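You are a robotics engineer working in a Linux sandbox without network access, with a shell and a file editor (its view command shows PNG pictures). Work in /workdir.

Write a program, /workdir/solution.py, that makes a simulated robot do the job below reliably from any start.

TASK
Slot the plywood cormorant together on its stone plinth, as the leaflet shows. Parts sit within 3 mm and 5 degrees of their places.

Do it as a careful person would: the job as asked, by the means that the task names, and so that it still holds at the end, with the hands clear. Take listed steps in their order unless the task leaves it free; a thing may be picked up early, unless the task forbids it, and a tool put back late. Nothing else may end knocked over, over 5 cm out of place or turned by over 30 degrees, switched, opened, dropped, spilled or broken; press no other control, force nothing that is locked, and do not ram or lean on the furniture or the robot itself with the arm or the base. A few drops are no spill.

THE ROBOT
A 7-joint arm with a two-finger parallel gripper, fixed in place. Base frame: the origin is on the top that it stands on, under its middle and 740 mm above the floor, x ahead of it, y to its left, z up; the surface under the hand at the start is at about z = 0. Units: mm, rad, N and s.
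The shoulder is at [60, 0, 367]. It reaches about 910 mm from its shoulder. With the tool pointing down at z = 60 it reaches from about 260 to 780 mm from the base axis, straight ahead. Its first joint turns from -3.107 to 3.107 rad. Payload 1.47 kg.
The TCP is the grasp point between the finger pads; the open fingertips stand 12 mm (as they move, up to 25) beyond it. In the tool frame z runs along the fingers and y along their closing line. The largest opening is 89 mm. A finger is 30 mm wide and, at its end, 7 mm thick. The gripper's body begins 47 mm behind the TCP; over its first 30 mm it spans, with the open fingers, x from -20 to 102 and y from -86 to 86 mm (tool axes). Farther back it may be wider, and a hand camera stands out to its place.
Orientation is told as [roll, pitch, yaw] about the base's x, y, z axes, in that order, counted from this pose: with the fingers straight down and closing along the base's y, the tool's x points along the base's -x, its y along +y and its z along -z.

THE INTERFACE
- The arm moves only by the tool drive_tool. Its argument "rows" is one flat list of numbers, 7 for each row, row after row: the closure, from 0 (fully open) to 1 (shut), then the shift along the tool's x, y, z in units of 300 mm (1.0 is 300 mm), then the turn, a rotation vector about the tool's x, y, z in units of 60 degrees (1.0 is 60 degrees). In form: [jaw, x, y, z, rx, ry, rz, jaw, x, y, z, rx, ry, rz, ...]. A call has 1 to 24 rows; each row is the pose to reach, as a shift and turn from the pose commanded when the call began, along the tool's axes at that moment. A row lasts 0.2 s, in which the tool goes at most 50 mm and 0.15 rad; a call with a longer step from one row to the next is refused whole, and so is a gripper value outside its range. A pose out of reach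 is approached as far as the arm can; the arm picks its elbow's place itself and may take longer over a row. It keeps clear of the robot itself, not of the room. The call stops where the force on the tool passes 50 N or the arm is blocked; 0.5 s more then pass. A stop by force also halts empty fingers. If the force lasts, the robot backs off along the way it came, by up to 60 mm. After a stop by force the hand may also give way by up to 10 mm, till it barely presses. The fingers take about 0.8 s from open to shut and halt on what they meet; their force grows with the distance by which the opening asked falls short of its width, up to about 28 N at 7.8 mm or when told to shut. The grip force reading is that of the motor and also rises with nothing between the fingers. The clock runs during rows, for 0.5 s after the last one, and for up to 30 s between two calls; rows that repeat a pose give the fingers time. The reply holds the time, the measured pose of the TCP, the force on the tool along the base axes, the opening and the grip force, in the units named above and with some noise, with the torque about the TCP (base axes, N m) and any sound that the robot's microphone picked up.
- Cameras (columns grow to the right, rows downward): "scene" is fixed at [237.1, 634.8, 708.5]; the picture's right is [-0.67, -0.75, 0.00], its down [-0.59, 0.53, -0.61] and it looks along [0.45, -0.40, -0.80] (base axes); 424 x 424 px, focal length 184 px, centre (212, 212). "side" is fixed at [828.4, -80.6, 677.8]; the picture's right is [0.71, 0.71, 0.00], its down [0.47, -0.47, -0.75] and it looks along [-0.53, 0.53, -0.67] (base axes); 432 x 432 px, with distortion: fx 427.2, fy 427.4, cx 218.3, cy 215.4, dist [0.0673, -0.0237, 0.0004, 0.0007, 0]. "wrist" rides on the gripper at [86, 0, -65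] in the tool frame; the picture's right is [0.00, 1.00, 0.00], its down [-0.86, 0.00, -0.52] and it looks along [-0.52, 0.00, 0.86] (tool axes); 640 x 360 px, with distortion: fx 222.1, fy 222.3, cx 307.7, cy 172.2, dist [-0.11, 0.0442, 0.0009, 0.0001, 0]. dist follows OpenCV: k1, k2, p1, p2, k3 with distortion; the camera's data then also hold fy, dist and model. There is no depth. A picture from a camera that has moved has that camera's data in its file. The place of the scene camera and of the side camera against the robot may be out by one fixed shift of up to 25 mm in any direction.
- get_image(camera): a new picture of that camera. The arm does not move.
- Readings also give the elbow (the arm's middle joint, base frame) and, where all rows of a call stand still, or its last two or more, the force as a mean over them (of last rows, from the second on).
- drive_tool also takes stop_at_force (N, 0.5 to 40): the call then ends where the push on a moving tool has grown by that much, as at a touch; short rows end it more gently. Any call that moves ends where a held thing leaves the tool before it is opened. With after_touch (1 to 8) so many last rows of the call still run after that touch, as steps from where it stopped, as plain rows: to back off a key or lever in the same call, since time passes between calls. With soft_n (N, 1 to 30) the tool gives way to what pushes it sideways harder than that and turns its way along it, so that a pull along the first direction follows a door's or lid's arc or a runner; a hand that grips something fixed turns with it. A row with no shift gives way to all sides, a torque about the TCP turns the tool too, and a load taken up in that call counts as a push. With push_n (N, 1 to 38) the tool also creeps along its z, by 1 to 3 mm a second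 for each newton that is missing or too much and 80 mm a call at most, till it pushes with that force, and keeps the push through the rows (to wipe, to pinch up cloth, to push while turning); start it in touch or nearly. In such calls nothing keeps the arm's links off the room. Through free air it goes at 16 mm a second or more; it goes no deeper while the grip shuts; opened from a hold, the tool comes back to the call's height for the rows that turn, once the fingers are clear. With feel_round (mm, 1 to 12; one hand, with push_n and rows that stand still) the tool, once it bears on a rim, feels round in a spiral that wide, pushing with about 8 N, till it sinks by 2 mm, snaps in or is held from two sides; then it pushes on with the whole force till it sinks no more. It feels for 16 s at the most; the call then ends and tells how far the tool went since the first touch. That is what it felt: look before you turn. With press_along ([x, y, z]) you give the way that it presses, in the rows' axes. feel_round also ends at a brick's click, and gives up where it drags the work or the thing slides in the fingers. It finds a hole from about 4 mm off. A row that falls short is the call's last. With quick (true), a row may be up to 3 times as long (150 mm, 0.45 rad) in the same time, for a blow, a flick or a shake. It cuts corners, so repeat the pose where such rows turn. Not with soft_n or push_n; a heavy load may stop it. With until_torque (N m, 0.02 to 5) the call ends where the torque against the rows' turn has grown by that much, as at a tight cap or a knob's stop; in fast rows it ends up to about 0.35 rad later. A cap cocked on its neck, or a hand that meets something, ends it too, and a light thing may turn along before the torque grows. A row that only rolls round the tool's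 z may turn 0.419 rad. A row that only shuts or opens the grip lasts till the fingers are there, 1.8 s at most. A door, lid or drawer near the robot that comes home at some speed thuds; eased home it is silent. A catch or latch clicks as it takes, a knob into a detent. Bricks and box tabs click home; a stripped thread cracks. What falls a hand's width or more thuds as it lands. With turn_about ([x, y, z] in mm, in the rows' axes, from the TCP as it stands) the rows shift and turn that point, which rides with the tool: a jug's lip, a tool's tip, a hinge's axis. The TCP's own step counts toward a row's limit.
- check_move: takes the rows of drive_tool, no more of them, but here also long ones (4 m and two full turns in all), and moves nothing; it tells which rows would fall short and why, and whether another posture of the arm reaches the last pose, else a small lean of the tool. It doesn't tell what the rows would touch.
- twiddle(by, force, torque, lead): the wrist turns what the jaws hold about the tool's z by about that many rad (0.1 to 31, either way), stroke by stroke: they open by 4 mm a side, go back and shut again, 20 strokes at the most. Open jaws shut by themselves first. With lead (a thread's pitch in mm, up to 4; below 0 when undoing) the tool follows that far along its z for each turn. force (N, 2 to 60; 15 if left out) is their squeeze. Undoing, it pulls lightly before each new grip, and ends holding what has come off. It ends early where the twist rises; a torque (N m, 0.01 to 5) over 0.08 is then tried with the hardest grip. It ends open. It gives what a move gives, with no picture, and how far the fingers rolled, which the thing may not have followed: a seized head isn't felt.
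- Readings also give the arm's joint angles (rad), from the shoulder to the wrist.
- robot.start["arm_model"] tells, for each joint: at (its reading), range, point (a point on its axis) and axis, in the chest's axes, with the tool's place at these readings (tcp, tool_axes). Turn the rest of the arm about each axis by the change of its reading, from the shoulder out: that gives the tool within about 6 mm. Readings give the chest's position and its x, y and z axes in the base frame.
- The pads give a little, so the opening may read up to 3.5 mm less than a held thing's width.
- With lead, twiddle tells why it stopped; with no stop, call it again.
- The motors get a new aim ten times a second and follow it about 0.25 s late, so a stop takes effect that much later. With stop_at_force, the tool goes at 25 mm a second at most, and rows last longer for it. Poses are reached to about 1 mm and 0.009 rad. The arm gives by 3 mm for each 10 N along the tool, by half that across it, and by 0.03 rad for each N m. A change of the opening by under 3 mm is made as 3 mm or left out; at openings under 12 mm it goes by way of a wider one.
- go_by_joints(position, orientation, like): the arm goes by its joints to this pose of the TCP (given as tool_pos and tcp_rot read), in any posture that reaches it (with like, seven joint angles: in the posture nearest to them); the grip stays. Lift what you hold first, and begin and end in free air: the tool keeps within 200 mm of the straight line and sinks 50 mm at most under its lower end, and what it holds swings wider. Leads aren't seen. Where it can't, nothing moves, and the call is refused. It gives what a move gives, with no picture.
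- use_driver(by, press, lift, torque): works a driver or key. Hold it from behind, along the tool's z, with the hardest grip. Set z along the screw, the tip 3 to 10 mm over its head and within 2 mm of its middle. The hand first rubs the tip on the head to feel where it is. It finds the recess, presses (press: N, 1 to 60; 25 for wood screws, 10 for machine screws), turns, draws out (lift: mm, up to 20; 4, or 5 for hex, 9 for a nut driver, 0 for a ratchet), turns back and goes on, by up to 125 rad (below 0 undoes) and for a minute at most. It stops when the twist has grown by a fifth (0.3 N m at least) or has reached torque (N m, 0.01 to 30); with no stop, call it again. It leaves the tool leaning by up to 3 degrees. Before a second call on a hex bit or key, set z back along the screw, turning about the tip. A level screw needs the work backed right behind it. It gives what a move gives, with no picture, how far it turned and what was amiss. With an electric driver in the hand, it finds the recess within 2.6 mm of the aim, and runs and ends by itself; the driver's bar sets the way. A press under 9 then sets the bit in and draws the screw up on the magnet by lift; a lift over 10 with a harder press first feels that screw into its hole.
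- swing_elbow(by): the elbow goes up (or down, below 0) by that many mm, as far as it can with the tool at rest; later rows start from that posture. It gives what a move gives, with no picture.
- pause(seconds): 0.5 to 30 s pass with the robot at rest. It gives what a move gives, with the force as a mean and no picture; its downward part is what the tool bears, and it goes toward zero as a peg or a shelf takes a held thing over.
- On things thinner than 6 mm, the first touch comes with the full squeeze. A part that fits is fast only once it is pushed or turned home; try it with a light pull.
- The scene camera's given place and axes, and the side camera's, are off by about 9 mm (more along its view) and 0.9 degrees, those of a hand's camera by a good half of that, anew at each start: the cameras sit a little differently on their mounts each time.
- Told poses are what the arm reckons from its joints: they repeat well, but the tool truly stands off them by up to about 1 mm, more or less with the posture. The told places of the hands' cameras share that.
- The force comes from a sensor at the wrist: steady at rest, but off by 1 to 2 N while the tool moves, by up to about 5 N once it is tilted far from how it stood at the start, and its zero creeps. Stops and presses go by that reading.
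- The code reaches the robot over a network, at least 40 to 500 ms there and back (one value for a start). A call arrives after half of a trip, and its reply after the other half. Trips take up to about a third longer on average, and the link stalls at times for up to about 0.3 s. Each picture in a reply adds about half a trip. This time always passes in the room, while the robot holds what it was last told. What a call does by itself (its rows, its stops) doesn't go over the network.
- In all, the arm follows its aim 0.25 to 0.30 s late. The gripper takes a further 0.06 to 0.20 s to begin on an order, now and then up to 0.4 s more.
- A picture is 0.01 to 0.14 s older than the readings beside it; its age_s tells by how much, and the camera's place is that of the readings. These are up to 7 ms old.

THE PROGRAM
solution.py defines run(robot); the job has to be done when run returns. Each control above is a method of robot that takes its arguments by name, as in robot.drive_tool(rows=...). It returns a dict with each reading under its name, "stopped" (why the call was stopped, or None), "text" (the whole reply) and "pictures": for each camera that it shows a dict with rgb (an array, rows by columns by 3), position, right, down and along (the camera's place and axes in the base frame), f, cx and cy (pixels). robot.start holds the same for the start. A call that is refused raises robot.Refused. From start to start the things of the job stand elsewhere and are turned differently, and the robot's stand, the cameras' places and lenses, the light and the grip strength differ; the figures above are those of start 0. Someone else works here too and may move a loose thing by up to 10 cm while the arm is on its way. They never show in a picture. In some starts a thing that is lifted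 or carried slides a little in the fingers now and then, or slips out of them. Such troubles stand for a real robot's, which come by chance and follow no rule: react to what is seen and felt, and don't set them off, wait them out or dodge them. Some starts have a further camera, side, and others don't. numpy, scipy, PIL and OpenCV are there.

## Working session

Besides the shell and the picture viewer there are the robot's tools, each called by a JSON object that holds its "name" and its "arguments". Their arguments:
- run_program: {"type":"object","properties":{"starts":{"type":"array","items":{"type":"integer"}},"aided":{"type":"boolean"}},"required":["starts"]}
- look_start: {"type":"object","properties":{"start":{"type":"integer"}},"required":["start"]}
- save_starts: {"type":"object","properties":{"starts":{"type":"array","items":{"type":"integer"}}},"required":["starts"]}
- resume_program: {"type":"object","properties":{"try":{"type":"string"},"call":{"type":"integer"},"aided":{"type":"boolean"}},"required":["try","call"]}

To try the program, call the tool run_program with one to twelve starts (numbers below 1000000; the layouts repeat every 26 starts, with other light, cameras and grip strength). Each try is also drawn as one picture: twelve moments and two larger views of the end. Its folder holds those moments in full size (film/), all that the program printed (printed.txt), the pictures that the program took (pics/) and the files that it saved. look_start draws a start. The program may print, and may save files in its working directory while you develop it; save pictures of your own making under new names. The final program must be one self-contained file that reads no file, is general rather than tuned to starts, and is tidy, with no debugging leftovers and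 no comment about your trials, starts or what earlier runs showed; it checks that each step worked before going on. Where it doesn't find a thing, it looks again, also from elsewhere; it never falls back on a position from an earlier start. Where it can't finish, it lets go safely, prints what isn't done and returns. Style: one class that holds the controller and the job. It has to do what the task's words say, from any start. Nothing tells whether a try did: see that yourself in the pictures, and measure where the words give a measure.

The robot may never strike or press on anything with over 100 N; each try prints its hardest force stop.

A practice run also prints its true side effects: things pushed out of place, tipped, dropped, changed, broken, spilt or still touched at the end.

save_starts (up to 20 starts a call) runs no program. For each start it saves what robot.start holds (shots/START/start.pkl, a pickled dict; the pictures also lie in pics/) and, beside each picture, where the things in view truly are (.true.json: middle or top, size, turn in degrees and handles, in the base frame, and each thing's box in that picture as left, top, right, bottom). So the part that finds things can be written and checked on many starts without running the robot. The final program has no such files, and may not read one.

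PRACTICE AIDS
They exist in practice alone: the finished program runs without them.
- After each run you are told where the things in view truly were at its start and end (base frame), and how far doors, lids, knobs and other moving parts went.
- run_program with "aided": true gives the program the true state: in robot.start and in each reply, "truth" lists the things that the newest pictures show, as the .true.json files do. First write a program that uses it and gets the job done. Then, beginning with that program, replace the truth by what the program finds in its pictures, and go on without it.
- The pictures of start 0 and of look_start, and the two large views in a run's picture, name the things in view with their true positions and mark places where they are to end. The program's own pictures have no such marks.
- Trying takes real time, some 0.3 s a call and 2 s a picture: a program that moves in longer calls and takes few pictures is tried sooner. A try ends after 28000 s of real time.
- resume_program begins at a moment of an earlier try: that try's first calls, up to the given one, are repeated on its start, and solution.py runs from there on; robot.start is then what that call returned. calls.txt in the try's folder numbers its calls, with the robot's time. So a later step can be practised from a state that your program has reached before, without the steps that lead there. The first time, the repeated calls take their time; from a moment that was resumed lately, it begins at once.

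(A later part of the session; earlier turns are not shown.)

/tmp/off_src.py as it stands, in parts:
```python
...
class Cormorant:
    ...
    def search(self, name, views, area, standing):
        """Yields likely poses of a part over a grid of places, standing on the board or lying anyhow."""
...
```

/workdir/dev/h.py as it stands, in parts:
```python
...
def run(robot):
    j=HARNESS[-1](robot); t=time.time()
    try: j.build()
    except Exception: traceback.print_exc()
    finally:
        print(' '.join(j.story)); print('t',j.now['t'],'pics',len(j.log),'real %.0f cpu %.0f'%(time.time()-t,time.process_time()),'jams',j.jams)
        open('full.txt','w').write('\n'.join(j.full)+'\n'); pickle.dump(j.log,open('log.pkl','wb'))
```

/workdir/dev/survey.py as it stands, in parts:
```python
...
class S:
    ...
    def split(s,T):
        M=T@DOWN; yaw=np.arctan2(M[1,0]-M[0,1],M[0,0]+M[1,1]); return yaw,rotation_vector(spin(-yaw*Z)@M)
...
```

{"name": "run_program", "arguments": {"starts": [0,1,2,4,6,9,17,20], "aided": true}}

```text
start 0: the program ran to its end; ended at 1074 s after 506 calls; force stops 0; side effects: none; picture: runs/017_start0/film.png
truly, at the start (base frame, mm): cormorant body section middle [265.0, 465.0, 95.0], turned 90.0 degrees; plywood rib middle [490.0, 175.0, 31.0], turned 90.0 degrees; plywood rib middle [415.0, 175.0, 37.0], turned 90.0 degrees; plywood rib middle [415.0, 70.0, 40.0], turned 90.0 degrees; plywood rib middle [340.0, 175.0, 38.0], turned 90.0 degrees; plywood rib middle [490.0, 70.0, 33.0], turned 90.0 degrees; tail fan middle [340.0, 70.0, 38.0], turned 90.0 degrees; plywood wing middle [415.0, 602.0, 58.0], turned 90.0 degrees; plywood wing middle [340.0, 612.0, 58.0], turned 90.0 degrees; plywood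 wave middle [490.0, 610.0, 30.0], turned 90.0 degrees; stone plinth middle [416.0, 370.0, 27.0], turned 90.0 degrees; sculpture board middle [380.0, 370.0, 12.0], turned 90.0 degrees
truly, at the end (base frame, mm): cormorant body section middle [410.0, 379.0, 109.0], turned 90.0 degrees; plywood rib middle [490.0, 175.0, 31.0], turned 90.0 degrees; plywood rib middle [415.0, 175.0, 37.0], turned 90.0 degrees; plywood rib middle [415.0, 70.0, 40.0], turned 90.0 degrees; plywood rib middle [298.0, 296.0, 15.0], turned 49.0 degrees; plywood rib middle [410.0, 421.0, 103.0], turned 1.0 degrees; tail fan middle [340.0, 70.0, 38.0], turned 90.0 degrees; plywood wing middle [415.0, 602.0, 58.0], turned 90.0 degrees; plywood wing middle [340.0, 612.0, 58.0], turned 90.0 degrees; plywood wave middle [452.0, 370.0, 50.0], turned 90.0 degrees; stone plinth middle [417.0, 370.0, 27.0], turned 90.0 degrees; sculpture board middle [380.0, 370.0, 12.0], turned 90.0 degrees; cormorant leaflet middle [57.0, 368.0, 133.0], turned 108.0 degrees
Not done: yellow, orange, red, brown, tail, wing1, wing2.
!DROP white edge>rack30 !white part does not go in !white part does not go in !white part slipped out of fingers white. !DROP yellow edge>rack60 !fingers missed yellow part edge>board90 edge>rack60 !yellow part slipped out of fingers !sculpture was not found !sculpture was not found !sculpture was not found !sculpture was not found !sculpture was not found !sculpture was not found !sculpture was not found !sculpture was not found !sculpture was not found !sculpture was not found
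t 1074.0 pics 127 real 1516 cpu 222 jams ['wave 8', 'white 13', 'white 13', 'white 3', 'white 3', 'white 48', 'white 48', 'white 47', 'white 27', 'white 27', 'white 47', 'white 47', 'white 48', 'white 27', 'white 27', 'white 27', 'white 27', 'white 47', 'white 47', 'white 47', 'white 47', 'white 48', 'white 27', 'white 27', 'white 8', 'white 8', 'white 8', 'white 8', 'white 8', 'white 8', 'white 8', 'white 8', 'white 8', 'white 8', 'white 19', 'white 19', 'white 8', 'white 8', 'white 8', 'white 8', 'yellow 22', 'yellow 22', 'yellow 22']

start 1: the program ran to its end; ended at 3072 s after 1477 calls; force stops 0; side effects: none; picture: runs/017_start1/film.png
truly, at the start (base frame, mm): cormorant body section middle [235.0, 265.0, 95.0], turned -180.0 degrees; plywood rib middle [525.0, 490.0, 31.0], turned 180.0 degrees; plywood rib middle [525.0, 415.0, 37.0], turned 180.0 degrees; plywood rib middle [630.0, 415.0, 40.0], turned 180.0 degrees; plywood rib middle [525.0, 340.0, 38.0], turned 180.0 degrees; plywood rib middle [630.0, 490.0, 33.0], turned -180.0 degrees; tail fan middle [630.0, 340.0, 38.0], turned 180.0 degrees; plywood wing middle [98.0, 415.0, 58.0], turned 180.0 degrees; plywood wing middle [88.0, 340.0, 58.0], turned 180.0 degrees; plywood wave middle [90.0, 490.0, 30.0], turned -180.0 degrees; cormorant leaflet middle [392.0, 39.0, 133.0], turned -161.0 degrees; sculpture board middle [330.0, 380.0, 12.0], turned 180.0 degrees; stone plinth middle [330.0, 416.0, 27.0], turned 180.0 degrees
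truly, at the end (base frame, mm): cormorant body section middle [325.0, 410.0, 107.0], turned 180.0 degrees; plywood rib middle [392.0, 410.0, 104.0], turned 90.0 degrees; plywood rib middle [365.0, 410.0, 104.0], turned 87.0 degrees; plywood rib middle [338.0, 410.0, 104.0], turned -93.0 degrees; plywood rib middle [311.0, 410.0, 104.0], turned -93.0 degrees; plywood rib middle [284.0, 410.0, 104.0], turned -93.0 degrees; tail fan middle [422.0, 410.0, 112.0], turned 90.0 degrees; plywood wing middle [347.0, 392.0, 142.0], turned 180.0 degrees; plywood wing middle [349.0, 428.0, 142.0], turned 180.0 degrees; plywood wave middle [330.0, 452.0, 50.0], turned 0.0 degrees; stone plinth middle [330.0, 417.0, 27.0], turned 180.0 degrees; sculpture board middle [330.0, 380.0, 12.0], turned 180.0 degrees; cormorant leaflet middle [392.0, 39.0, 133.0], turned -161.0 degrees
The cormorant is complete.
!wave part slipped out of fingers edge>rack90 !wave part does not sit in its plac !white part does not go in !yellow part slipped out of fingers !DROP orange orange. !DROP brown edge>rack90 !brown part slipped out of fingers face>rack90 face>rack30 !brown part slipped out of fingers brown. !DROP tail edge>rack0 !tail part does not go in !tail part does not go in edge>board90 edge>board90 edge>rack0 !fingers missed tail part edge>board90 edge>board90 edge>rack0 tail. !DROP wing1 edge>board90 edge>rack0 !wing1 part slipped out of fingers edge>board90 edge>rack0 !wing1 part slipped out of fingers edge>board90 edge>rack0 !wing1 part slipped out of fingers edge>rack0 wing1.
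t 3072.3 pics 309 real 4270 cpu 495 jams ['wave 11', 'wave 11', 'wave 10', 'wave 10', 'wave 9', 'wave 9', 'wave 12', 'wave 12', 'wave 11', 'wave 11', 'wave 10', 'wave 11', 'wave 6', 'wave 5', 'white 22', 'white 22', 'white 41', 'white 22', 'white 22', 'white 22', 'white 22', 'white 32', 'white 32', 'white 22', 'white 22', 'white 44', 'white 44', 'white 44', 'white 44', 'white 31', 'white 31', 'white 5', 'white 5', 'orange 12', 'orange 12', 'red 7', 'red 7', 'red 7', 'red 7', 'red 7', 'red 7', 'brown 12', 'brown 11', 'brown 11', 'brown 11', 'brown 9', 'brown 9', 'brown 13', 'brown 13', 'brown 11', 'brown 11', 'brown 11', 'brown 11', 'brown 22', 'brown 8', 'brown 6', 'brown 5', 'brown 5', 'brown 5', 'brown 5', 'brown 5', 'tail 11', 'tail 11', 'tail 11', 'tail 11', 'tail 11', 'tail 11', 'tail 11', 'tail 11', 'tail 11', 'tail 11', 'tail 11', 'tail 11', 'tail 12', 'tail 12', 'tail 11', 'tail 11', 'tail 11', 'tail 11', 'tail 11', 'tail 11', 'tail 10', 'tail 10', 'tail 11', 'tail 11', 'tail 10', 'tail 10', 'tail 11', 'tail 11', 'tail 11', 'tail 11', 'tail 10', 'tail 10', 'tail 60', 'tail 60', 'tail 2', 'tail 2', 'tail 4', 'wing1 10', 'wing1 10', 'wing1 9', 'wing1 9', 'wing1 9', 'wing1 9', 'wing1 8']

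start 2: the program ran to its end; ended at 3101 s after 1638 calls; force stops 0; side effects: none; picture: runs/017_start2/film.png
truly, at the start (base frame, mm): cormorant body section middle [265.0, 465.0, 95.0], turned 90.0 degrees; plywood rib middle [490.0, 175.0, 31.0], turned 90.0 degrees; plywood rib middle [415.0, 175.0, 37.0], turned 90.0 degrees; plywood rib middle [415.0, 70.0, 40.0], turned 90.0 degrees; plywood rib middle [340.0, 175.0, 38.0], turned 90.0 degrees; plywood rib middle [490.0, 70.0, 33.0], turned 90.0 degrees; tail fan middle [340.0, 70.0, 38.0], turned 90.0 degrees; plywood wing middle [415.0, 602.0, 58.0], turned 90.0 degrees; plywood wing middle [340.0, 612.0, 58.0], turned 90.0 degrees; plywood wave middle [490.0, 610.0, 30.0], turned 90.0 degrees; cormorant leaflet middle [20.0, 475.0, 133.0], turned 79.0 degrees; sculpture board middle [380.0, 370.0, 12.0], turned 90.0 degrees; stone plinth middle [416.0, 370.0, 27.0], turned 90.0 degrees
truly, at the end (base frame, mm): cormorant body section middle [410.0, 377.0, 107.0], turned 90.0 degrees; plywood rib middle [410.0, 310.0, 104.0], turned 180.0 degrees; plywood rib middle [410.0, 337.0, 104.0], turned 0.0 degrees; plywood rib middle [410.0, 364.0, 104.0], turned 180.0 degrees; plywood rib middle [410.0, 391.0, 104.0], turned 0.0 degrees; plywood rib middle [410.0, 418.0, 104.0], turned 180.0 degrees; tail fan middle [264.0, 458.0, 42.0], turned -90.0 degrees; plywood wing middle [415.0, 603.0, 58.0], turned 90.0 degrees; plywood wing middle [340.0, 613.0, 58.0], turned 90.0 degrees; plywood wave middle [452.0, 372.0, 50.0], turned 90.0 degrees; cormorant leaflet middle [20.0, 475.0, 133.0], turned 79.0 degrees; stone plinth middle [417.0, 372.0, 27.0], turned 90.0 degrees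; sculpture board middle [380.0, 371.0, 12.0], turned 90.0 degrees
l part does not go in !tail part does not go in !tail part does not go in
t 3101.1 pics 296 real 4877 cpu 449 jams ['wave 11', 'wave 5', 'wave 4', 'yellow 3', 'yellow 3', 'yellow 12', 'yellow 12', 'yellow 12', 'yellow 12', 'yellow 14', 'yellow 14', 'yellow 11', 'yellow 11', 'yellow 13', 'yellow 13', 'yellow 12', 'yellow 12', 'orange 10', 'orange 10', 'tail 4', 'tail 4', 'tail 6', 'tail 6', 'tail 6', 'tail 5', 'tail 5', 'tail 5', 'tail 5', 'tail 5', 'tail 6', 'tail 6', 'tail 6', 'tail 6', 'tail 5', 'tail 5', 'tail 5', 'tail 5', 'tail 13', 'tail 3', 'tail 3', 'tail 17', 'tail 17', 'tail 17', 'tail 16', 'tail 17', 'tail 17', 'tail 25', 'tail 17', 'tail 17', 'tail 28', 'tail 27', 'tail 27', 'tail 15', 'tail 15', 'tail 16', 'tail 16', 'tail 16', 'tail 16', 'tail 16', 'tail 15', 'tail 16', 'tail 16', 'tail 16', 'tail 16', 'tail 16', 'tail 16', 'tail 27', 'tail 27', 'tail 15', 'tail 15', 'tail 15', 'tail 15', 'tail 15', 'tail 16', 'tail 15', 'tail 15', 'tail 16', 'tail 16', 'tail 15', 'tail 15', 'tail 15', 'tail 15', 'tail 15', 'tail 15', 'tail 27', 'tail 25', 'tail 24', 'tail 16', 'tail 15', 'tail 15', 'tail 16', 'tail 15', 'tail 17', 'tail 17', 'tail 16', 'tail 16', 'tail 16', 'tail 16', 'tail 16', 'tail 16', 'tail 15', 'tail 15', 'tail 27', 'tail 17', 'tail 16', 'tail 16', 'tail 16', 'tail 16', 'tail 16', 'tail 16', 'tail 16', 'tail 15', 'tail 15', 'tail 16', 'tail 16', 'tail 15', 'tail 16', 'tail 15', 'tail 15', 'tail 26', 'tail 26', 'tail 26', 'tail 15', 'tail 15', 'tail 24', 'tail 16', 'tail 16', 'tail 11', 'tail 11', 'tail 16', 'tail 16', 'tail 16', 'tail 15', 'tail 16', 'tail 16', 'tail 16', 'tail 16', 'tail 26', 'tail 27', 'tail 15', 'tail 15', 'tail 15', 'tail 16', 'tail 16', 'tail 16', 'tail 11', 'tail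 11', 'tail 15', 'tail 16', 'tail 16', 'tail 15', 'tail 16', 'tail 16', 'tail 16', 'tail 16', 'tail 27', 'tail 24', 'tail 16', 'tail 16', 'tail 15', 'tail 15', 'tail 16', 'tail 16', 'tail 16', 'tail 16', 'tail 11', 'tail 11', 'tail 25', 'tail 25', 'tail 15', 'tail 15', 'tail 16', 'tail 15', 'tail 15', 'tail 15', 'tail 27', 'tail 27', 'tail 15', 'tail 15', 'tail 16', 'tail 16', 'tail 16', 'tail 15', 'tail 16', 'tail 16', 'tail 16', 'tail 15', 'tail 16', 'tail 16', 'tail 16', 'tail 15', 'tail 27', 'tail 26', 'tail 15', 'tail 15', 'tail 16', 'tail 15', 'tail 16', 'tail 16', 'tail 27', 'tail 26', 'tail 27', 'tail 26', 'tail 16', 'tail 16', 'tail 16', 'tail 16', 'tail 25', 'tail 16', 'tail 16', 'tail 15', 'tail 15', 'tail 16', 'tail 15', 'tail 16', 'tail 16']

start 4: the program ran to its end; ended at 1397 s after 651 calls; force stops 0; side effects: none; picture: runs/017_start4/film.png
truly, at the start (base frame, mm): cormorant body section middle [354.0, -50.0, 95.0], turned 135.0 degrees; plywood rib middle [718.0, -95.0, 31.0], turned 135.0 degrees; plywood rib middle [665.0, -148.0, 37.0], turned 135.0 degrees; plywood rib middle [739.0, -222.0, 40.0], turned 135.0 degrees; plywood rib middle [612.0, -201.0, 38.0], turned 135.0 degrees; plywood rib middle [792.0, -169.0, 33.0], turned 135.0 degrees; tail fan middle [686.0, -275.0, 38.0], turned 135.0 degrees; plywood wing middle [363.0, 154.0, 58.0], turned 135.0 degrees; plywood wing middle [303.0, 108.0, 58.0], turned 135.0 degrees; plywood wave middle [410.0, 212.0, 30.0], turned 135.0 degrees; cormorant leaflet middle [288.0, -262.0, 133.0], turned 136.0 degrees; sculpture board middle [502.0, -35.0, 12.0], turned 135.0 degrees; stone plinth middle [528.0, -9.0, 27.0], turned 135.0 degrees
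truly, at the end (base frame, mm): cormorant body section middle [520.0, -11.0, 107.0], turned 135.0 degrees; plywood rib middle [718.0, -95.0, 31.0], turned 135.0 degrees; plywood rib middle [665.0, -148.0, 37.0], turned 135.0 degrees; plywood rib middle [739.0, -222.0, 40.0], turned 135.0 degrees; plywood rib middle [612.0, -201.0, 38.0], turned 135.0 degrees; plywood rib middle [652.0, 82.0, 3.0], turned 120.0 degrees; tail fan middle [686.0, -276.0, 38.0], turned 135.0 degrees; plywood wing middle [363.0, 154.0, 58.0], turned 135.0 degrees; plywood wing middle [303.0, 108.0, 58.0], turned 135.0 degrees; plywood wave middle [553.0, 16.0, 50.0], turned -45.0 degrees; stone plinth middle [528.0, -9.0, 27.0], turned 135.0 degrees; sculpture board middle [502.0, -35.0, 12.0], turned 135.0 degrees
Not done: white, yellow, orange, red, brown, tail, wing1, wing2.
!DROP wave edge>rack90 !fingers missed wave part edge>rack90 !wave part slipped out of fingers edge>rack90 !fingers missed wave part edge>rack90 !wave part slipped out of fingers edge>rack90 !wave part slipped out of fingers edge>rack90 !wave part does not go in !wave part does not go in wave. !DROP white !white part cannot be taken from wh !white part cannot be taken from wh !white part cannot be taken from wh !white part cannot be taken from wh !white part cannot be taken from wh !white part cannot be taken from wh !white part cannot be taken from wh !white part cannot be taken from wh !white part cannot be taken from wh !white part cannot be taken from wh !white part cannot be taken from wh !white part cannot be taken from wh !white part cannot be taken from wh
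t 1396.8 pics 190 real 2214 cpu 425 jams ['wave 10', 'wave 10', 'wave 10', 'wave 10', 'wave 10', 'wave 10', 'wave 10', 'wave 10', 'wave 10', 'wave 10', 'wave 10', 'wave 10', 'wave 10', 'wave 10', 'wave 10', 'wave 10', 'wave 11', 'wave 11', 'wave 11', 'wave 11', 'wave 11', 'wave 11', 'wave 11', 'wave 11', 'wave 11', 'wave 11', 'wave 11', 'wave 11', 'wave 11', 'wave 11', 'wave 11', 'wave 11', 'wave 10', 'wave 10', 'wave 10', 'wave 10', 'wave 9', 'wave 9', 'wave 10', 'wave 10', 'wave 10', 'wave 9']

start 6: the program ran to its end; ended at 2475 s after 1218 calls; force stops 0; side effects: none; picture: runs/017_start6/film.png
truly, at the start (base frame, mm): cormorant body section middle [265.0, 464.0, 95.0], turned 90.0 degrees; plywood rib middle [490.0, 175.0, 31.0], turned 90.0 degrees; plywood rib middle [415.0, 175.0, 37.0], turned 90.0 degrees; plywood rib middle [415.0, 70.0, 40.0], turned 90.0 degrees; plywood rib middle [340.0, 175.0, 38.0], turned 90.0 degrees; plywood rib middle [490.0, 70.0, 33.0], turned 90.0 degrees; tail fan middle [340.0, 70.0, 38.0], turned 90.0 degrees; plywood wing middle [415.0, 602.0, 58.0], turned 90.0 degrees; plywood wing middle [340.0, 612.0, 58.0], turned 90.0 degrees; plywood wave middle [490.0, 610.0, 30.0], turned 90.0 degrees; stone plinth middle [417.0, 370.0, 27.0], turned 90.0 degrees
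truly, at the end (base frame, mm): cormorant body section middle [409.0, 374.0, 107.0], turned 90.0 degrees; plywood rib middle [409.0, 308.0, 104.0], turned 180.0 degrees; plywood rib middle [409.0, 335.0, 104.0], turned 0.0 degrees; plywood rib middle [409.0, 362.0, 104.0], turned 180.0 degrees; plywood rib middle [409.0, 389.0, 104.0], turned 180.0 degrees; plywood rib middle [409.0, 415.0, 104.0], turned 0.0 degrees; tail fan middle [409.0, 277.0, 112.0], turned -180.0 degrees; plywood wing middle [320.0, 463.0, 45.0], turned -89.0 degrees; plywood wing middle [389.0, 352.0, 141.0], turned 90.0 degrees; plywood wave middle [452.0, 370.0, 50.0], turned 90.0 degrees; stone plinth middle [416.0, 370.0, 27.0], turned 90.0 degrees; sculpture board middle [380.0, 370.0, 12.0], turned 90.0 degrees; cormorant leaflet middle [36.0, 455.0, 133.0], turned 88.0 degrees
Not done: wing2.
!white part does not go in !arm stopped short (None) !sculpture is not where it was !DROP brown edge>rack0 face>rack90 !brown part slipped out of fingers face>rack90 !brown part slipped out of fingers face>rack30 brown. !DROP tail !tail part slipped out of fingers !tail part does not go in tail. !DROP wing1 wing1. !DROP wing2 face>board148 face>board148 face>board148 face>board148 face>board148 face>board148 face>board148 face>board148 face>board148 face>board148 face>board148 face>board148 face>board148
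t 2475.0 pics 246 real 3523 cpu 413 jams ['wave 8', 'wave 7', 'wave 7', 'white 35', 'white 34', 'white 35', 'white 35', 'white 34', 'white 34', 'white 35', 'white 34', 'white 34', 'white 34', 'white 35', 'white 35', 'white 34', 'white 34', 'white 34', 'white 34', 'white 15', 'white 15', 'white 15', 'white 15', 'white 15', 'white 15', 'white 15', 'white 15', 'white 15', 'white 15', 'white 15', 'white 15', 'white 54', 'white 54', 'brown 10', 'brown 10', 'brown 9', 'brown 8', 'brown 9', 'brown 9', 'brown 6', 'tail 21', 'tail 20', 'tail 20', 'tail 20', 'tail 20', 'tail 20', 'tail 20', 'tail 20', 'tail 20', 'tail 19', 'tail 19', 'tail 21', 'tail 21', 'tail 11', 'tail 9', 'tail 9', 'tail 19', 'tail 19', 'tail 6', 'tail 6', 'tail 17', 'tail 17', 'tail 17', 'tail 17', 'tail 17', 'tail 5', 'tail 5', 'wing2 4', 'wing2 4', 'wing2 3', 'wing2 3', 'wing2 6', 'wing2 6']

start 9: the program ran to its end; ended at 1100 s after 535 calls; force stops 0; side effects: none; picture: runs/017_start9/film.png
truly, at the start (base frame, mm): cormorant body section middle [315.0, 464.0, 95.0], turned 90.0 degrees; plywood rib middle [540.0, 175.0, 31.0], turned 90.0 degrees; plywood rib middle [465.0, 175.0, 37.0], turned 90.0 degrees; plywood rib middle [465.0, 70.0, 40.0], turned 90.0 degrees; plywood rib middle [390.0, 175.0, 38.0], turned 90.0 degrees; plywood rib middle [540.0, 70.0, 33.0], turned 90.0 degrees; tail fan middle [390.0, 70.0, 38.0], turned 90.0 degrees; plywood wing middle [465.0, 602.0, 58.0], turned 90.0 degrees; plywood wing middle [390.0, 612.0, 58.0], turned 90.0 degrees; plywood wave middle [540.0, 610.0, 30.0], turned 90.0 degrees; cormorant leaflet middle [129.0, 378.0, 133.0], turned 95.0 degrees; sculpture board middle [430.0, 370.0, 12.0], turned 90.0 degrees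; stone plinth middle [467.0, 370.0, 27.0], turned 90.0 degrees
truly, at the end (base frame, mm): cormorant body section middle [466.0, 200.0, 26.0], turned 52.0 degrees; plywood rib middle [541.0, 174.0, 31.0], turned 90.0 degrees; plywood rib middle [466.0, 134.0, 37.0], turned 89.0 degrees; plywood rib middle [465.0, 70.0, 40.0], turned 90.0 degrees; plywood rib middle [390.0, 173.0, 38.0], turned 90.0 degrees; plywood rib middle [540.0, 71.0, 36.0], turned 91.0 degrees; tail fan middle [390.0, 70.0, 38.0], turned 90.0 degrees; plywood wing middle [465.0, 602.0, 58.0], turned 90.0 degrees; plywood wing middle [390.0, 612.0, 58.0], turned 90.0 degrees; plywood wave middle [502.0, 370.0, 50.0], turned 90.0 degrees; stone plinth middle [467.0, 370.0, 27.0], turned 90.0 degrees; sculpture board middle [430.0, 370.0, 12.0], turned 90.0 degrees; cormorant leaflet middle [129.0, 378.0, 133.0], turned 95.0 degrees
Not done: white, yellow, orange, red, brown, tail, wing1, wing2.
!wave part does not sit in its plac !DROP body !sculpture was not found edge>board90 !there is no way to carry body part edge>rack0 body. !DROP white !white part does not go in !sculpture is not where it was !sculpture was not found !sculpture was not found !sculpture was not found !sculpture was not found !sculpture was not found !sculpture was not found !sculpture was not found !sculpture was not found !sculpture was not found !sculpture was not found !sculpture was not found
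t 1099.5 pics 147 real 1702 cpu 286 jams ['body 5', 'body 5', 'body 7', 'body 7', 'body 7', 'body 7', 'body 5', 'white 19', 'white 19', 'white 19', 'white 19', 'white 19', 'white 19', 'white 19', 'white 19', 'white 39', 'white 39', 'white 19', 'white 19', 'white 19', 'white 19', 'white 19', 'white 19', 'white 10', 'white 10', 'white 10', 'white 10', 'white 10', 'white 10', 'white 10', 'white 10', 'white 10', 'white 10', 'white 11', 'white 11', 'white 11', 'white 11', 'white 11', 'white 11', 'white 11', 'white 11', 'white 11', 'white 11']

start 17: the program ran to its end; ended at 594 s after 228 calls; force stops 0; side effects: none; picture: runs/017_start17/film.png
truly, at the start (base frame, mm): cormorant body section middle [235.0, 265.0, 95.0], turned -180.0 degrees; plywood rib middle [525.0, 490.0, 31.0], turned 180.0 degrees; plywood rib middle [525.0, 415.0, 37.0], turned 180.0 degrees; plywood rib middle [630.0, 415.0, 40.0], turned 180.0 degrees; plywood rib middle [525.0, 340.0, 38.0], turned 180.0 degrees; plywood rib middle [630.0, 490.0, 33.0], turned -180.0 degrees; tail fan middle [630.0, 340.0, 38.0], turned 180.0 degrees; plywood wing middle [98.0, 415.0, 58.0], turned 180.0 degrees; plywood wing middle [88.0, 340.0, 58.0], turned 180.0 degrees; plywood wave middle [90.0, 490.0, 30.0], turned -180.0 degrees; sculpture board middle [330.0, 380.0, 12.0], turned 180.0 degrees; stone plinth middle [330.0, 416.0, 27.0], turned 180.0 degrees; cormorant leaflet middle [634.0, -97.0, 133.0], turned 150.0 degrees
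truly, at the end (base frame, mm): cormorant body section middle [235.0, 265.0, 95.0], turned 180.0 degrees; plywood rib middle [525.0, 490.0, 31.0], turned 180.0 degrees; plywood rib middle [525.0, 415.0, 37.0], turned 180.0 degrees; plywood rib middle [630.0, 415.0, 40.0], turned 180.0 degrees; plywood rib middle [525.0, 340.0, 38.0], turned 180.0 degrees; plywood rib middle [630.0, 490.0, 33.0], turned 180.0 degrees; tail fan middle [630.0, 340.0, 38.0], turned 180.0 degrees; plywood wing middle [98.0, 415.0, 58.0], turned 180.0 degrees; plywood wing middle [88.0, 340.0, 58.0], turned 180.0 degrees; plywood wave middle [228.0, 567.0, 3.0], turned 178.0 degrees; stone plinth middle [330.0, 416.0, 27.0], turned 180.0 degrees; sculpture board middle [330.0, 380.0, 12.0], turned 180.0 degrees
Not done: wave, body, white, yellow, orange, red, brown, tail, wing1, wing2.
!DROP wave edge>rack90 !wave part slipped out of fingers !wave part cannot be taken from whe !wave part cannot be taken from whe !wave part cannot be taken from whe !wave part cannot be taken from whe !wave part cannot be taken from whe !wave part cannot be taken from whe !wave part cannot be taken from whe !wave part cannot be taken from whe !wave part cannot be taken from whe !wave part cannot be taken from whe !wave part cannot be taken from whe !wave part cannot be taken from whe
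t 594.3 pics 99 real 903 cpu 198 jams []

start 20: the program ran to its end; ended at 687 s after 316 calls; force stops 0; side effects: none; picture: runs/017_start20/film.png
truly, at the start (base frame, mm): cormorant body section middle [235.0, 265.0, 95.0], turned -180.0 degrees; plywood rib middle [525.0, 490.0, 31.0], turned 180.0 degrees; plywood rib middle [525.0, 415.0, 37.0], turned 180.0 degrees; plywood rib middle [630.0, 415.0, 40.0], turned 180.0 degrees; plywood rib middle [525.0, 340.0, 38.0], turned 180.0 degrees; plywood rib middle [630.0, 490.0, 33.0], turned -180.0 degrees; tail fan middle [630.0, 340.0, 38.0], turned 180.0 degrees; plywood wing middle [98.0, 415.0, 58.0], turned 180.0 degrees; plywood wing middle [88.0, 340.0, 58.0], turned 180.0 degrees; plywood wave middle [90.0, 490.0, 30.0], turned -180.0 degrees; stone plinth middle [330.0, 416.0, 27.0], turned 180.0 degrees; sculpture board middle [330.0, 380.0, 12.0], turned 180.0 degrees; cormorant leaflet middle [392.0, 31.0, 133.0], turned -169.0 degrees
truly, at the end (base frame, mm): cormorant body section middle [321.0, 410.0, 109.0], turned 180.0 degrees; plywood rib middle [525.0, 490.0, 31.0], turned -180.0 degrees; plywood rib middle [526.0, 415.0, 37.0], turned 180.0 degrees; plywood rib middle [630.0, 415.0, 40.0], turned -180.0 degrees; plywood rib middle [470.0, 415.0, 22.0], turned 133.0 degrees; plywood rib middle [279.0, 410.0, 102.0], turned 90.0 degrees; tail fan middle [630.0, 340.0, 38.0], turned -180.0 degrees; plywood wing middle [98.0, 415.0, 58.0], turned -180.0 degrees; plywood wing middle [88.0, 340.0, 58.0], turned -180.0 degrees; plywood wave middle [330.0, 452.0, 50.0], turned 180.0 degrees; stone plinth middle [330.0, 417.0, 27.0], turned -180.0 degrees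; sculpture board middle [330.0, 380.0, 12.0], turned -180.0 degrees
Not done: yellow, orange, red, brown, tail, wing1, wing2.
!DROP wave wave. !DROP yellow edge>board90 !fingers missed yellow part edge>board90 !fingers missed yellow part edge>board90 !yellow part slipped out of fingers !sculpture was not found !sculpture was not found !sculpture was not found !sculpture was not found !sculpture was not found !sculpture was not found !sculpture was not found !sculpture was not found !sculpture was not found !sculpture was not found
t 687.3 pics 97 real 990 cpu 165 jams []
```

```bash
cd /workdir; sed -i "s/,'jams',j.jams)/,'jams',len(j.jams))/" dev/h.py; grep -v "swing dq" runs/017_start6/full.txt | awk '/INSPECT body/{f=1} f' | cut -c1-150 | head -75
```

```text
170 INSPECT body True [-0.8  0.5 -0.2] tilt 0
176    fit white 1 [22, 23] [ 0.1  0.5 -1.  -0.  -0.5 -0.5] 0.85
176    fit white 1 [22, 23] [ 0.1  0.5 -1.   0.   0.  -0.5] 0.85
176 located white [-0.4  0.4 -0.5] tilt 0 est tilt 0 lean 0 [-299.5 -108.6   21.4]
176 plan white cost 7.0 rise 0.0 [ 28.8  -0.   41.4  25.1   0.  178.2] cpu 0.7
194 down True left 0.1 [-0.2, 0.2, 0.1] [  2.8   1.5 -12.6] tilt 32 [-0.4 -0.1]
194 picked white 6.0 [  2.8   1.5 -12.6] tilt 32
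201    fit white 1 [24] [-0. -0. -0.  0. -0.  0.] 0.00
201 grip [  1.3  -0.7 -11.7] tilt 32 -> [  1.3  -0.7 -11.7] tilt 32 slide 0.0
201    fit body 1 [24] [-0.3 -0.   0.   0.   0.  -0. ] 0.56
209 down False left 34.6 [0.1, -0.2, 1.4] [  1.5  -1.2 -12.6] tilt 32 [0.6 0.1]
210 down False left 34.5 [0.0, -0.1, 1.7] [  1.   -0.5 -12.5] tilt 32 [0.5 0.3]
212    fit white 1 [25] [-0.  0. -0. -0.  0. -0.] 0.00
212 grip [  1.3  -0.7 -12.6] tilt 32 -> [  1.3  -0.7 -12.6] tilt 32 slide 0.0
212    fit body 1 [25] [ 0. -0.  0.  0.  0. -0.] 0.48
219 down False left 34.6 [-0.1, 0.0, 1.4] [  1.4  -1.1 -12.4] tilt 32 [ 0.  -0.2]
221 down False left 34.6 [-0.1, 0.4, 1.6] [  1.2  -0.9 -12.4] tilt 32 [ 0.2 -0.2]
223    fit white 1 [26] [-0.  0.  0.  0. -0. -0.] 0.00
223 grip [  1.9  -0.4 -12.3] tilt 32 -> [  1.9  -0.4 -12.3] tilt 32 slide 0.0
223    fit body 1 [26] [ 0. -0.  0.  0.  0. -0.] 0.48
230 down False left 34.5 [-0.1, -0.1, 1.6] [  1.5  -0.9 -12.4] tilt 32 [ 0.4 -0.1]
232 down False left 34.4 [0.0, -0.4, 1.9] [  1.2  -0.5 -12.4] tilt 32 [0.4 0.4]
234    fit white 1 [27] [ 0.  0. -0.  0.  0. -0.] 0.00
234 grip [  1.3  -1.1 -12. ] tilt 32 -> [  1.3  -1.1 -12. ] tilt 32 slide 0.0
234    fit body 1 [27] [ 0. -0.  0.  0.  0. -0.] 0.37
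241 down False left 34.6 [-0.1, -0.1, 1.8] [  1.5  -0.6 -12.6] tilt 32 [0.6 0.6]
243 down False left 34.5 [-0.2, -0.1, 1.8] [  1.1  -1.1 -12.5] tilt 31 [0.4 0.4]
245    fit white 1 [28] [ 0. -0. -0.  0.  0. -0.] 0.00
245 grip [  1.8  -0.7 -12.7] tilt 32 -> [  1.8  -0.7 -12.7] tilt 32 slide 0.0
245    fit body 1 [28] [-0. -0.  0.  0.  0. -0.] 0.42
252 down False left 34.2 [-0.2, -0.4, 1.4] [  1.4  -1.4 -12.5] tilt 31 [0.9 0.9]
254 down False left 34.2 [-0.2, -0.4, 1.5] [  1.5  -1.2 -12.5] tilt 31 [-0.1 -0.2]
255    fit white 1 [29] [-0. -0. -0. -0. -0. -0.] 0.00
255 grip [  1.6  -0.4 -11.6] tilt 31 -> [  1.6  -0.4 -11.6] tilt 31 slide 0.0
255    fit body 1 [29] [ 0.2 -0.   0.   0.   0.  -0. ] 0.62
263 down False left 34.6 [-0.3, 0.3, 1.4] [  1.5  -0.8 -12.5] tilt 32 [-0.5  0.7]
264 down False left 34.8 [-0.1, 1.0, 1.5] [  1.5  -0.6 -11.7] tilt 32 [ 0.1 -0.3]
266    fit white 1 [30] [-0. -0. -0.  0. -0.  0.] 0.00
266 grip [  1.   -1.  -11.6] tilt 32 -> [  1.   -1.  -11.6] tilt 32 slide 0.0
266    fit body 1 [30] [-0.3  0.   0.   0.   0.  -0. ] 0.48
273 down False left 33.9 [0.0, 0.0, 1.5] [  1.1  -1.3 -11.9] tilt 31 [0.8 0.1]
275 down False left 33.9 [0.1, 0.2, 1.7] [  1.9  -1.2 -11.9] tilt 31 [ 0.2 -0.1]
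277    fit white 1 [31] [ 0. -0. -0.  0. -0.  0.] 0.00
277 grip [  1.4  -0.5 -12.3] tilt 31 -> [  1.4  -0.5 -12.3] tilt 31 slide 0.0
277    fit body 1 [31] [-0.2 -0.   0.   0.   0.  -0. ] 0.57
282 down False left 34.4 [0.0, -0.2, 1.5] [  1.1  -1.1 -12.4] tilt 31 [0.2 0.4]
283 down False left 34.3 [-0.1, -0.2, 1.6] [  1.9  -0.4 -12.3] tilt 31 [0.2 0.2]
285 SETBACK the white part does not go in
287 down True left 0.0 [0.0, -0.4, 0.3] [  1.   -0.7 -11.7] tilt 31 [ 0.  -0.1]
287 plan white cost 0.1 rise 0.0 [ 28.8   0.   41.3  25.1   0.  178.2] cpu 0.0
294    fit white 1 [32] [-0. -0. -0. -0.  0. -0.] 0.00
294 grip [  4.   -1.2 -11.6] tilt 31 -> [  4.   -1.2 -11.6] tilt 31 slide 0.0
297 down False left 14.9 [0.0, -1.0, 0.4] [  4.   -1.1 -12.4] tilt 31 [0.1 0.1]
298 down False left 14.9 [0.2, -1.1, 0.6] [  3.9  -1.2 -12.5] tilt 31 [ 0.1 -0.1]
300    fit white 1 [33] [ 0. -0. -0. -0. -0. -0.] 0.00
300 grip [  3.7  -1.4 -12.4] tilt 31 -> [  3.7  -1.4 -12.4] tilt 31 slide 0.0
305 down False left 14.6 [0.1, -1.0, 0.7] [  3.7  -1.3 -12.1] tilt 31 [0.  0.1]
307 down False left 14.6 [0.1, -1.0, 0.6] [  3.6  -1.3 -12.1] tilt 31 [ 0.  -0.1]
308    fit white 1 [34] [ 0. -0.  0.  0.  0.  0.] 0.00
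308 grip [  3.6  -1.9 -11.9] tilt 31 -> [  3.6  -1.9 -11.9] tilt 31 slide 0.0
312 down False left 14.9 [0.0, -1.1, 0.7] [  4.2  -2.1 -12.4] tilt 31 [0.3 0.1]
314 down False left 14.9 [0.0, -1.1, 0.9] [  4.1  -1.4 -12.4] tilt 31 [ 0.3 -0.1]
315    fit white 1 [35] [0. 0. 0. 0. 0. 0.] 0.00
315 grip [  3.8  -1.5 -12.4] tilt 31 -> [  3.8  -1.5 -12.4] tilt 31 slide 0.0
320 down False left 14.7 [0.1, -1.0, 0.4] [  3.9  -1.4 -12.2] tilt 31 [ 0.7 -0.4]
322 down False left 14.7 [0.2, -1.0, 0.5] [  3.8  -1.5 -12.2] tilt 31 [ 0.1 -0.1]
323    fit white 1 [36] [0. 0. 0. 0. 0. 0.] 0.00
323 grip [  4.1  -1.9 -12.3] tilt 31 -> [  4.1  -1.9 -12.3] tilt 31 slide 0.0
328 down False left 14.8 [-0.1, -1.0, 0.4] [  4.6  -2.  -12.3] tilt 31 [0.1 0.2]
330 down False left 14.8 [-0.3, -1.1, 0.7] [  4.4  -1.9 -12.3] tilt 31 [-0.1 -0.2]
331    fit white 1 [37] [-0.  0. -0.  0.  0.  0.] 0.00
331 grip [  4.5  -1.9 -12.1] tilt 31 -> [  4.5  -1.9 -12.1] tilt 31 slide 0.0
337 down False left 14.9 [2.3, -1.9, 0.2] [  4.7  -1.1 -12.5] tilt 31 [ 0.  -0.1]
338 down False left 14.8 [2.0, -1.8, 0.5] [  3.8  -1.2 -12.4] tilt 31 [-0.2  0.1]
340    fit white 1 [38] [ 0. -0.  0.  0.  0. -0.] 0.00
```

```bash
cd /workdir; for r in runs/015_* runs/017_*; do echo $r; grep "plan white" $r/full.txt | head -1;  grep -A8 "picked white" $r/full.txt | grep -E "grip|down" | head -2; done | cut -c1-150
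```

```text
runs/015_start1
163 plan white cost 6.4 rise 0.0 [-28.8   0.   41.4  -0.  -16.   -0. ] cpu 1.0
runs/015_start10
140 plan white cost 5.0 rise 0.0 [28.8  0.  41.4  0.  16.   0. ] cpu 0.2
158 grip [-1.4 -0.  -0.4] tilt 0 -> [-1.4 -0.  -0.4] tilt 0 slide 0.0
169 down True left 0.6 [0.6, 0.0, 0.7] [-0.7  0.2 -0.9] tilt 0 [-0.4  0.1]
runs/015_start13
136 plan white cost 4.4 rise 0.0 [ 28.8  -0.   41.4  25.1   0.  178.2] cpu 0.3
154 grip [ 0.2  1.2 -0.3] tilt 1 -> [ 0.2  1.2 -0.3] tilt 1 slide 0.0
164 down True left -0.0 [-0.2, -0.3, 0.5] [ 0.2  0.1 -0. ] tilt 1 [0.2 0.1]
runs/015_start16
159 plan white cost 5.4 rise 0.0 [28.8  0.  41.4  0.  16.   0. ] cpu 0.4
179 grip [ 0.3 -0.4 -0.7] tilt 0 -> [ 0.3 -0.4 -0.7] tilt 0 slide 0.0
192 down True left 0.1 [0.3, 0.2, 0.1] [ 0.6  0.4 -0.1] tilt 0 [ 0.7 -0.9]
runs/015_start19
188 plan white cost 5.4 rise 0.0 [ 28.8  -0.   41.4  25.1   0.  178.2] cpu 0.4
205 grip [-1.8 -1.1 -0.4] tilt 1 -> [-1.8 -1.1 -0.4] tilt 1 slide 0.0
217 down True left 0.4 [0.6, 0.0, -0.2] [-2.3 -1.7 -0.6] tilt 0 [0.6 0. ]
runs/015_start7
189 plan white cost 5.4 rise 0.0 [ 28.8  -0.   41.4  25.1   0.  178.2] cpu 0.4
213 grip [-0.5 -0.4 -0.6] tilt 1 -> [-0.5 -0.4 -0.6] tilt 1 slide 0.0
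226 down True left 0.7 [0.3, 0.8, 0.2] [-0.4 -0.5  0.1] tilt 0 [-0.3  0.2]
runs/017_start0
164 plan white cost 6.7 rise 0.0 [ 28.8  -0.   41.4  25.1   0.  178.2] cpu 0.3
272 grip [-0.8  1.7 -2.5] tilt 29 -> [-0.8  1.7 -2.5] tilt 29 slide 0.0
278 down False left 13.5 [-1.1, 0.2, 0.4] [-1.   1.1 -2.6] tilt 29 [0.7 0.2]
runs/017_start1
484 plan white cost 6.8 rise 0.0 [ 28.8  -0.   41.4  25.1   0.  178.2] cpu 0.8
510 grip [ 1.1 -1.6 -2.7] tilt 3 -> [ 1.1 -1.6 -2.7] tilt 3 slide 0.0
519 down False left 21.6 [0.0, 0.3, 0.8] [ 1.1 -1.7 -1.8] tilt 3 [-0.1  0.7]
runs/017_start17
runs/017_start2
412 plan white cost 6.7 rise 0.0 [-28.8   0.   41.4  -0.  -16.   -0. ] cpu 0.5
434 grip [-1.5 -0.7 -0.5] tilt 0 -> [-1.5 -0.7 -0.5] tilt 0 slide 0.0
446 down True left 0.7 [-1.0, 1.0, 2.4] [-2.5 -1.2 -0.6] tilt 0 [0. 0.]
runs/017_start20
232 plan white cost 6.6 rise 0.0 [ 28.8  -0.   41.4  25.1   0.  178.2] cpu 0.9
255 grip [ 0.4  0.3 -0.4] tilt 0 -> [ 0.4  0.3 -0.4] tilt 0 slide 0.0
267 down True left 0.3 [0.3, 0.0, -0.2] [ 0.2 -0.7 -0.4] tilt 0 [0.3 0.3]
runs/017_start4
877 plan white cost 7.2 rise 0.0 [-28.8   0.   41.4 -25.1   0.  178.2] cpu 1.0
runs/017_start6
176 plan white cost 7.0 rise 0.0 [ 28.8  -0.   41.4  25.1   0.  178.2] cpu 0.7
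201 grip [  1.3  -0.7 -11.7] tilt 32 -> [  1.3  -0.7 -11.7] tilt 32 slide 0.0
209 down False left 34.6 [0.1, -0.2, 1.4] [  1.5  -1.2 -12.6] tilt 32 [0.6 0.1]
runs/017_start9
530 plan white cost 7.0 rise 0.0 [28.8  0.  41.4  0.  16.   0. ] cpu 0.7
635 grip [-0.6  0.4  3. ] tilt 53 -> [-0.6  0.4  3. ] tilt 53 slide 0.0
644 down False left 18.7 [1.4, 0.6, 1.0] [-1.4 -0.1  3.1] tilt 53 [0.4 1.2]
```

```bash
cd /workdir; cat > dev/slides.py <<'E'
import glob,re,sys,numpy as np
for f in sorted(sum((glob.glob(f'/workdir/runs/{p}_*/full.txt') for p in sys.argv[1:]),[])):
    out=[];cur=None;kind=''
    for l in open(f):
        w=l.split()
        if len(w)<2: continue
        if w[1]=='TRANSFER': kind=w[3][0].upper()+':'
        if w[1]=='picked': cur=[kind+w[2],int(w[0]),None]; kind=''; out.append(cur); m=re.search(r'\[(.*?)\] tilt (\d+)',l); cur.append(m and (np.array(m[1].split(),float),int(m[2])))
        if w[1]=='grip' and cur and cur[2] is None:
            m=re.search(r'\[(.*?)\] tilt (\d+)',l); cur[2]=m and '%.0f,%.0f,%.0f/%s'%(*map(float,m[1].split()),m[2]) if m and (abs(float(m[1].split()[2]))>1.9 or int(m[2])>2 or ':' in cur[0]) else ''
        if w[1]=='SETBACK' and 'slipped' in l:
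            if cur and cur[0].split(':')[-1]==w[3] and int(w[0])-cur[1]<100 and not kind and 'OUT' not in str(cur[2]): cur[2]=(cur[2] or '')+'OUT%d'%(int(w[0])-cur[1])
            else: out.append([kind+w[3],0,'OUTlift']); kind=''
    print(f.split('/')[-2],len(out),' '.join(f'{c[0]}({c[2]})' for c in out if c[2]))
E
python dev/slides.py 014 015 016 017
```

```text
014_start1 4 
014_start10 10 wave(0,-1,-4/0) white(2,1,-2/4)
014_start4 10 body(-0,1,-5/1)
014_start7 12 
015_start1 3 white(OUT2)
015_start10 11 red(2,-0,-4/0) brown(1,-0,-5/0) tail(-1,0,-6/0)
015_start13 10 
015_start16 7 red(OUT3) red(0,0,-10/110)
015_start19 11 
015_start7 10 
016_start11 10 
016_start12 10 
016_start14 10 
016_start15 10 
016_start2 10 
016_start3 9 
016_start5 10 
016_start6 11 orange(OUTlift) orange(-0,-0,-3/0) red(OUTlift)
016_start8 8 
016_start9 11 
017_start0 10 E:white(-1,2,-2/29) white(-1,-0,-6/17) white(OUTlift) E:yellow(1,-1,0/28) E:yellow(OUTlift)
017_start1 36 wave(OUTlift) E:wave(-1,-1,3/89) white(1,-2,-3/3) yellow(OUT3) E:brown(-1,-1,2/94OUT61) F:brown(-1,-1,1/92) F:brown(OUT10) brown(2,2,-0/4) E:tail(3,-2,-0/0) E:tail(2,-1,-2/90) E:tail(1,0,3/90) E:tail(-3,-0,-3/90) E:tail(-6,-0,3/90) E:tail(3,0,-3/0) tail(-0,2,-1/4) E:wing1(-2,-0,4/90) E:wing1(7,-2,-8/18OUT16) E:wing1(-2,0,3/90) E:wing1(7,-3,-11/19OUT18) E:wing1(2,0,0/90) E:wing1(1,0,-4/6) wing1(OUT3) E:wing1(-3,-0,-1/1)
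017_start17 2 E:wave(OUT8)
017_start2 33 E:wave(-2,-2,-0/92) E:wave(1,-1,-1/92) E:yellow(1,-0,-1/91) E:yellow(0,-1,1/90) F:yellow(1,-0,1/89) F:yellow(2,0,1/89) F:yellow(1,-1,1/89) F:yellow(1,-1,1/89) F:yellow(-2,-0,0/89) F:yellow(-2,-0,-1/60) E:tail(-1,0,0/89) E:tail(5,1,-6/90) E:tail(-2,1,0/1) tail(-2,1,3/111) tail(-3,1,4/117) tail(2,-2,4/117) tail(2,-0,3/111) tail(3,-0,4/117) tail(-2,1,3/117) tail(-3,1,4/117) tail(-3,1,4/117) tail(-3,-0,4/116) tail(-3,-0,4/117)
017_start20 6 E:yellow(OUT2)
017_start4 9 E:wave(OUTlift) E:wave(OUTlift) E:wave(OUTlift) E:wave(1,-4,3/88)
017_start6 33 wave(-0,2,-1/5) white(1,-1,-12/32) E:brown(-1,-1,-0/167) F:brown(OUTlift) F:brown(OUT6) F:brown(-3,0,-1/28) tail(OUT62) tail(8,1,-4/12) F:wing2(0,1,-2/148) F:wing2(-0,1,-1/149) F:wing2(0,1,-2/149) F:wing2(2,1,3/145) F:wing2(0,1,-1/149) F:wing2(0,1,-1/149) F:wing2(-0,1,-1/148) F:wing2(0,1,-1/149) F:wing2(-0,1,-1/148) F:wing2(-0,1,-0/148) F:wing2(0,0,-1/148) F:wing2(0,1,-1/148) F:wing2(1,1,4/144)
017_start9 9 E:body(0,0,2/84) E:body(-1,3,-2/1) white(-1,0,3/53) white(1,0,2/54)
```

```bash
cd /workdir; cat > dev/lg.sh <<'E'
# lg.sh run from to [pattern to drop]
awk -v a=$2 -v b=$3 '$1>=a && $1<=b' /workdir/runs/$1/full.txt | grep -vE "swing dq|^[0-9]+ +fit |mount|plan \w+ None${4:+|$4}" | sed -E 's/  +/ /g; s/\[ /[/g; s/ \]/]/g; s/cpu.*//' | cut -c1-130
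E
bash dev/lg.sh 017_start4 0 620 "down|grip|survey|plan"; echo; bash dev/lg.sh 017_start20 300 560 "survey|plan"
```

```text
75 located wave [-0.5 0.7 0.] tilt 0 est tilt 0 lean 0 [240.2 -108.9 13.4]
92 picked wave 5.9 [-0.6 1. 0.1] tilt 1
94 DROP wave 0.37 [501. 112.6 104.2]
94 SETBACK DROP wave
145 located wave [0.6 1.4 -0.2] tilt 91 est tilt 90 lean 83 [142.6 -101.1 13.3]
145 TRANSFER wave edge>rack90 tilts 25.478095455700185 58.42999531411324 open 47.552997412313914
168 stopped stopped in row 1: the held thing left the tool; the commanded pose is now the me
172 SETBACK the fingers missed the wave part
200 located wave [0.2 1.6 0.2] tilt 90 est tilt 90 lean 90 [139.8 -89.8 4.6]
200 TRANSFER wave edge>rack90 tilts 31.831477223323304 58.42999531411324 open 47.552997412313914
222 stopped stopped in row 6: the held thing left the tool; the commanded pose is now the me
224 SETBACK the wave part slipped out of the fingers
273 located wave [0.3 -1.8 -0.5] tilt 90 est tilt 91 lean 89 [123.7 -82.9 4.8]
273 TRANSFER wave edge>rack90 tilts 49.735469574482636 41.48259682766343 open 47.91678750946415
291 stopped stopped in row 1: the held thing left the tool; the commanded pose is now the me
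296 SETBACK the fingers missed the wave part
323 located wave [-0.4 -1.5 0.] tilt 90 est tilt 90 lean 90 [131.1 -81.2 4.5]
323 TRANSFER wave edge>rack90 tilts 49.802485114065945 41.48259682766343 open 47.91678750946415
347 stopped stopped in row 3: the held thing left the tool; the commanded pose is now the me
348 SETBACK the wave part slipped out of the fingers
400 located wave [0.2 1.5 -0.9] tilt 90 est tilt 91 lean 89 [134.5 -78.1 4.5]
400 TRANSFER wave edge>rack90 tilts 49.864823526964244 41.48259682766343 open 47.91678750946415
428 stopped stopped in row 3: the held thing left the tool; the commanded pose is now the me
430 SETBACK the wave part slipped out of the fingers
479 located wave [-0.4 -1.6 -0.2] tilt 90 est tilt 90 lean 90 [131.6 -76.7 4.6]
479 TRANSFER wave edge>rack90 tilts 31.961666590948482 58.78592183425518 open 47.91678750946415
503 picked wave 36.8 [-1.3 -1.7 0.8] tilt 89
549 located wave [-1.5 -0.2 0.4] tilt 90 est tilt 90 lean 2 [241.4 -106. 76.5]
573 picked wave 5.9 [-1.3 -0.8 -0.2] tilt 90

301 down True left 0.1 [0.1, 0.2, -0.4] [-0. 0.8 -0.1] tilt 0 [0. 0.2]
301 picked yellow 6.1 [-0. 0.8 -0.1] tilt 0
305 DROP yellow 0.37 [444.1 380.6 205.5]
305 SETBACK DROP yellow
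350 located yellow [0. -0.9 -0.3] tilt 90 est tilt 90 lean 90 [128.5 14.8 3.9]
350 TRANSFER yellow edge>board90 tilts 25.096845112422102 25.0 open 69.6017191961085
374 stopped stopped in row 2: the held thing left the tool; the commanded pose is now the me
380 SETBACK the fingers missed the yellow part
399 located yellow [0.3 -0.9 -0.6] tilt 90 est tilt 90 lean 90 [128.4 14.2 3.9]
399 TRANSFER yellow edge>board90 tilts 24.9557084120635 25.0 open 69.6017191961085
423 stopped stopped in row 2: the held thing left the tool; the commanded pose is now the me
429 SETBACK the fingers missed the yellow part
448 located yellow [0.1 -0.9 -0.6] tilt 90 est tilt 90 lean 90 [128.3 17. 3.9]
448 TRANSFER yellow edge>board90 tilts 31.87965212478673 32.0 open 69.6017191961085
478 down True left -0.6 [0.0, -0.1, 0.2] [-0.4 -0.4 -0.8] tilt 90 [-0.3 -0.3]
478 picked yellow 57.4 [-0.4 -0.4 -0.8] tilt 90
478 stopped stopped in row 5: the held thing left the tool; the commanded pose is now the me
480 SETBACK the yellow part slipped out of the fingers
503 SETBACK the sculpture was not found
521 SETBACK the sculpture was not found
541 SETBACK the sculpture was not found
```

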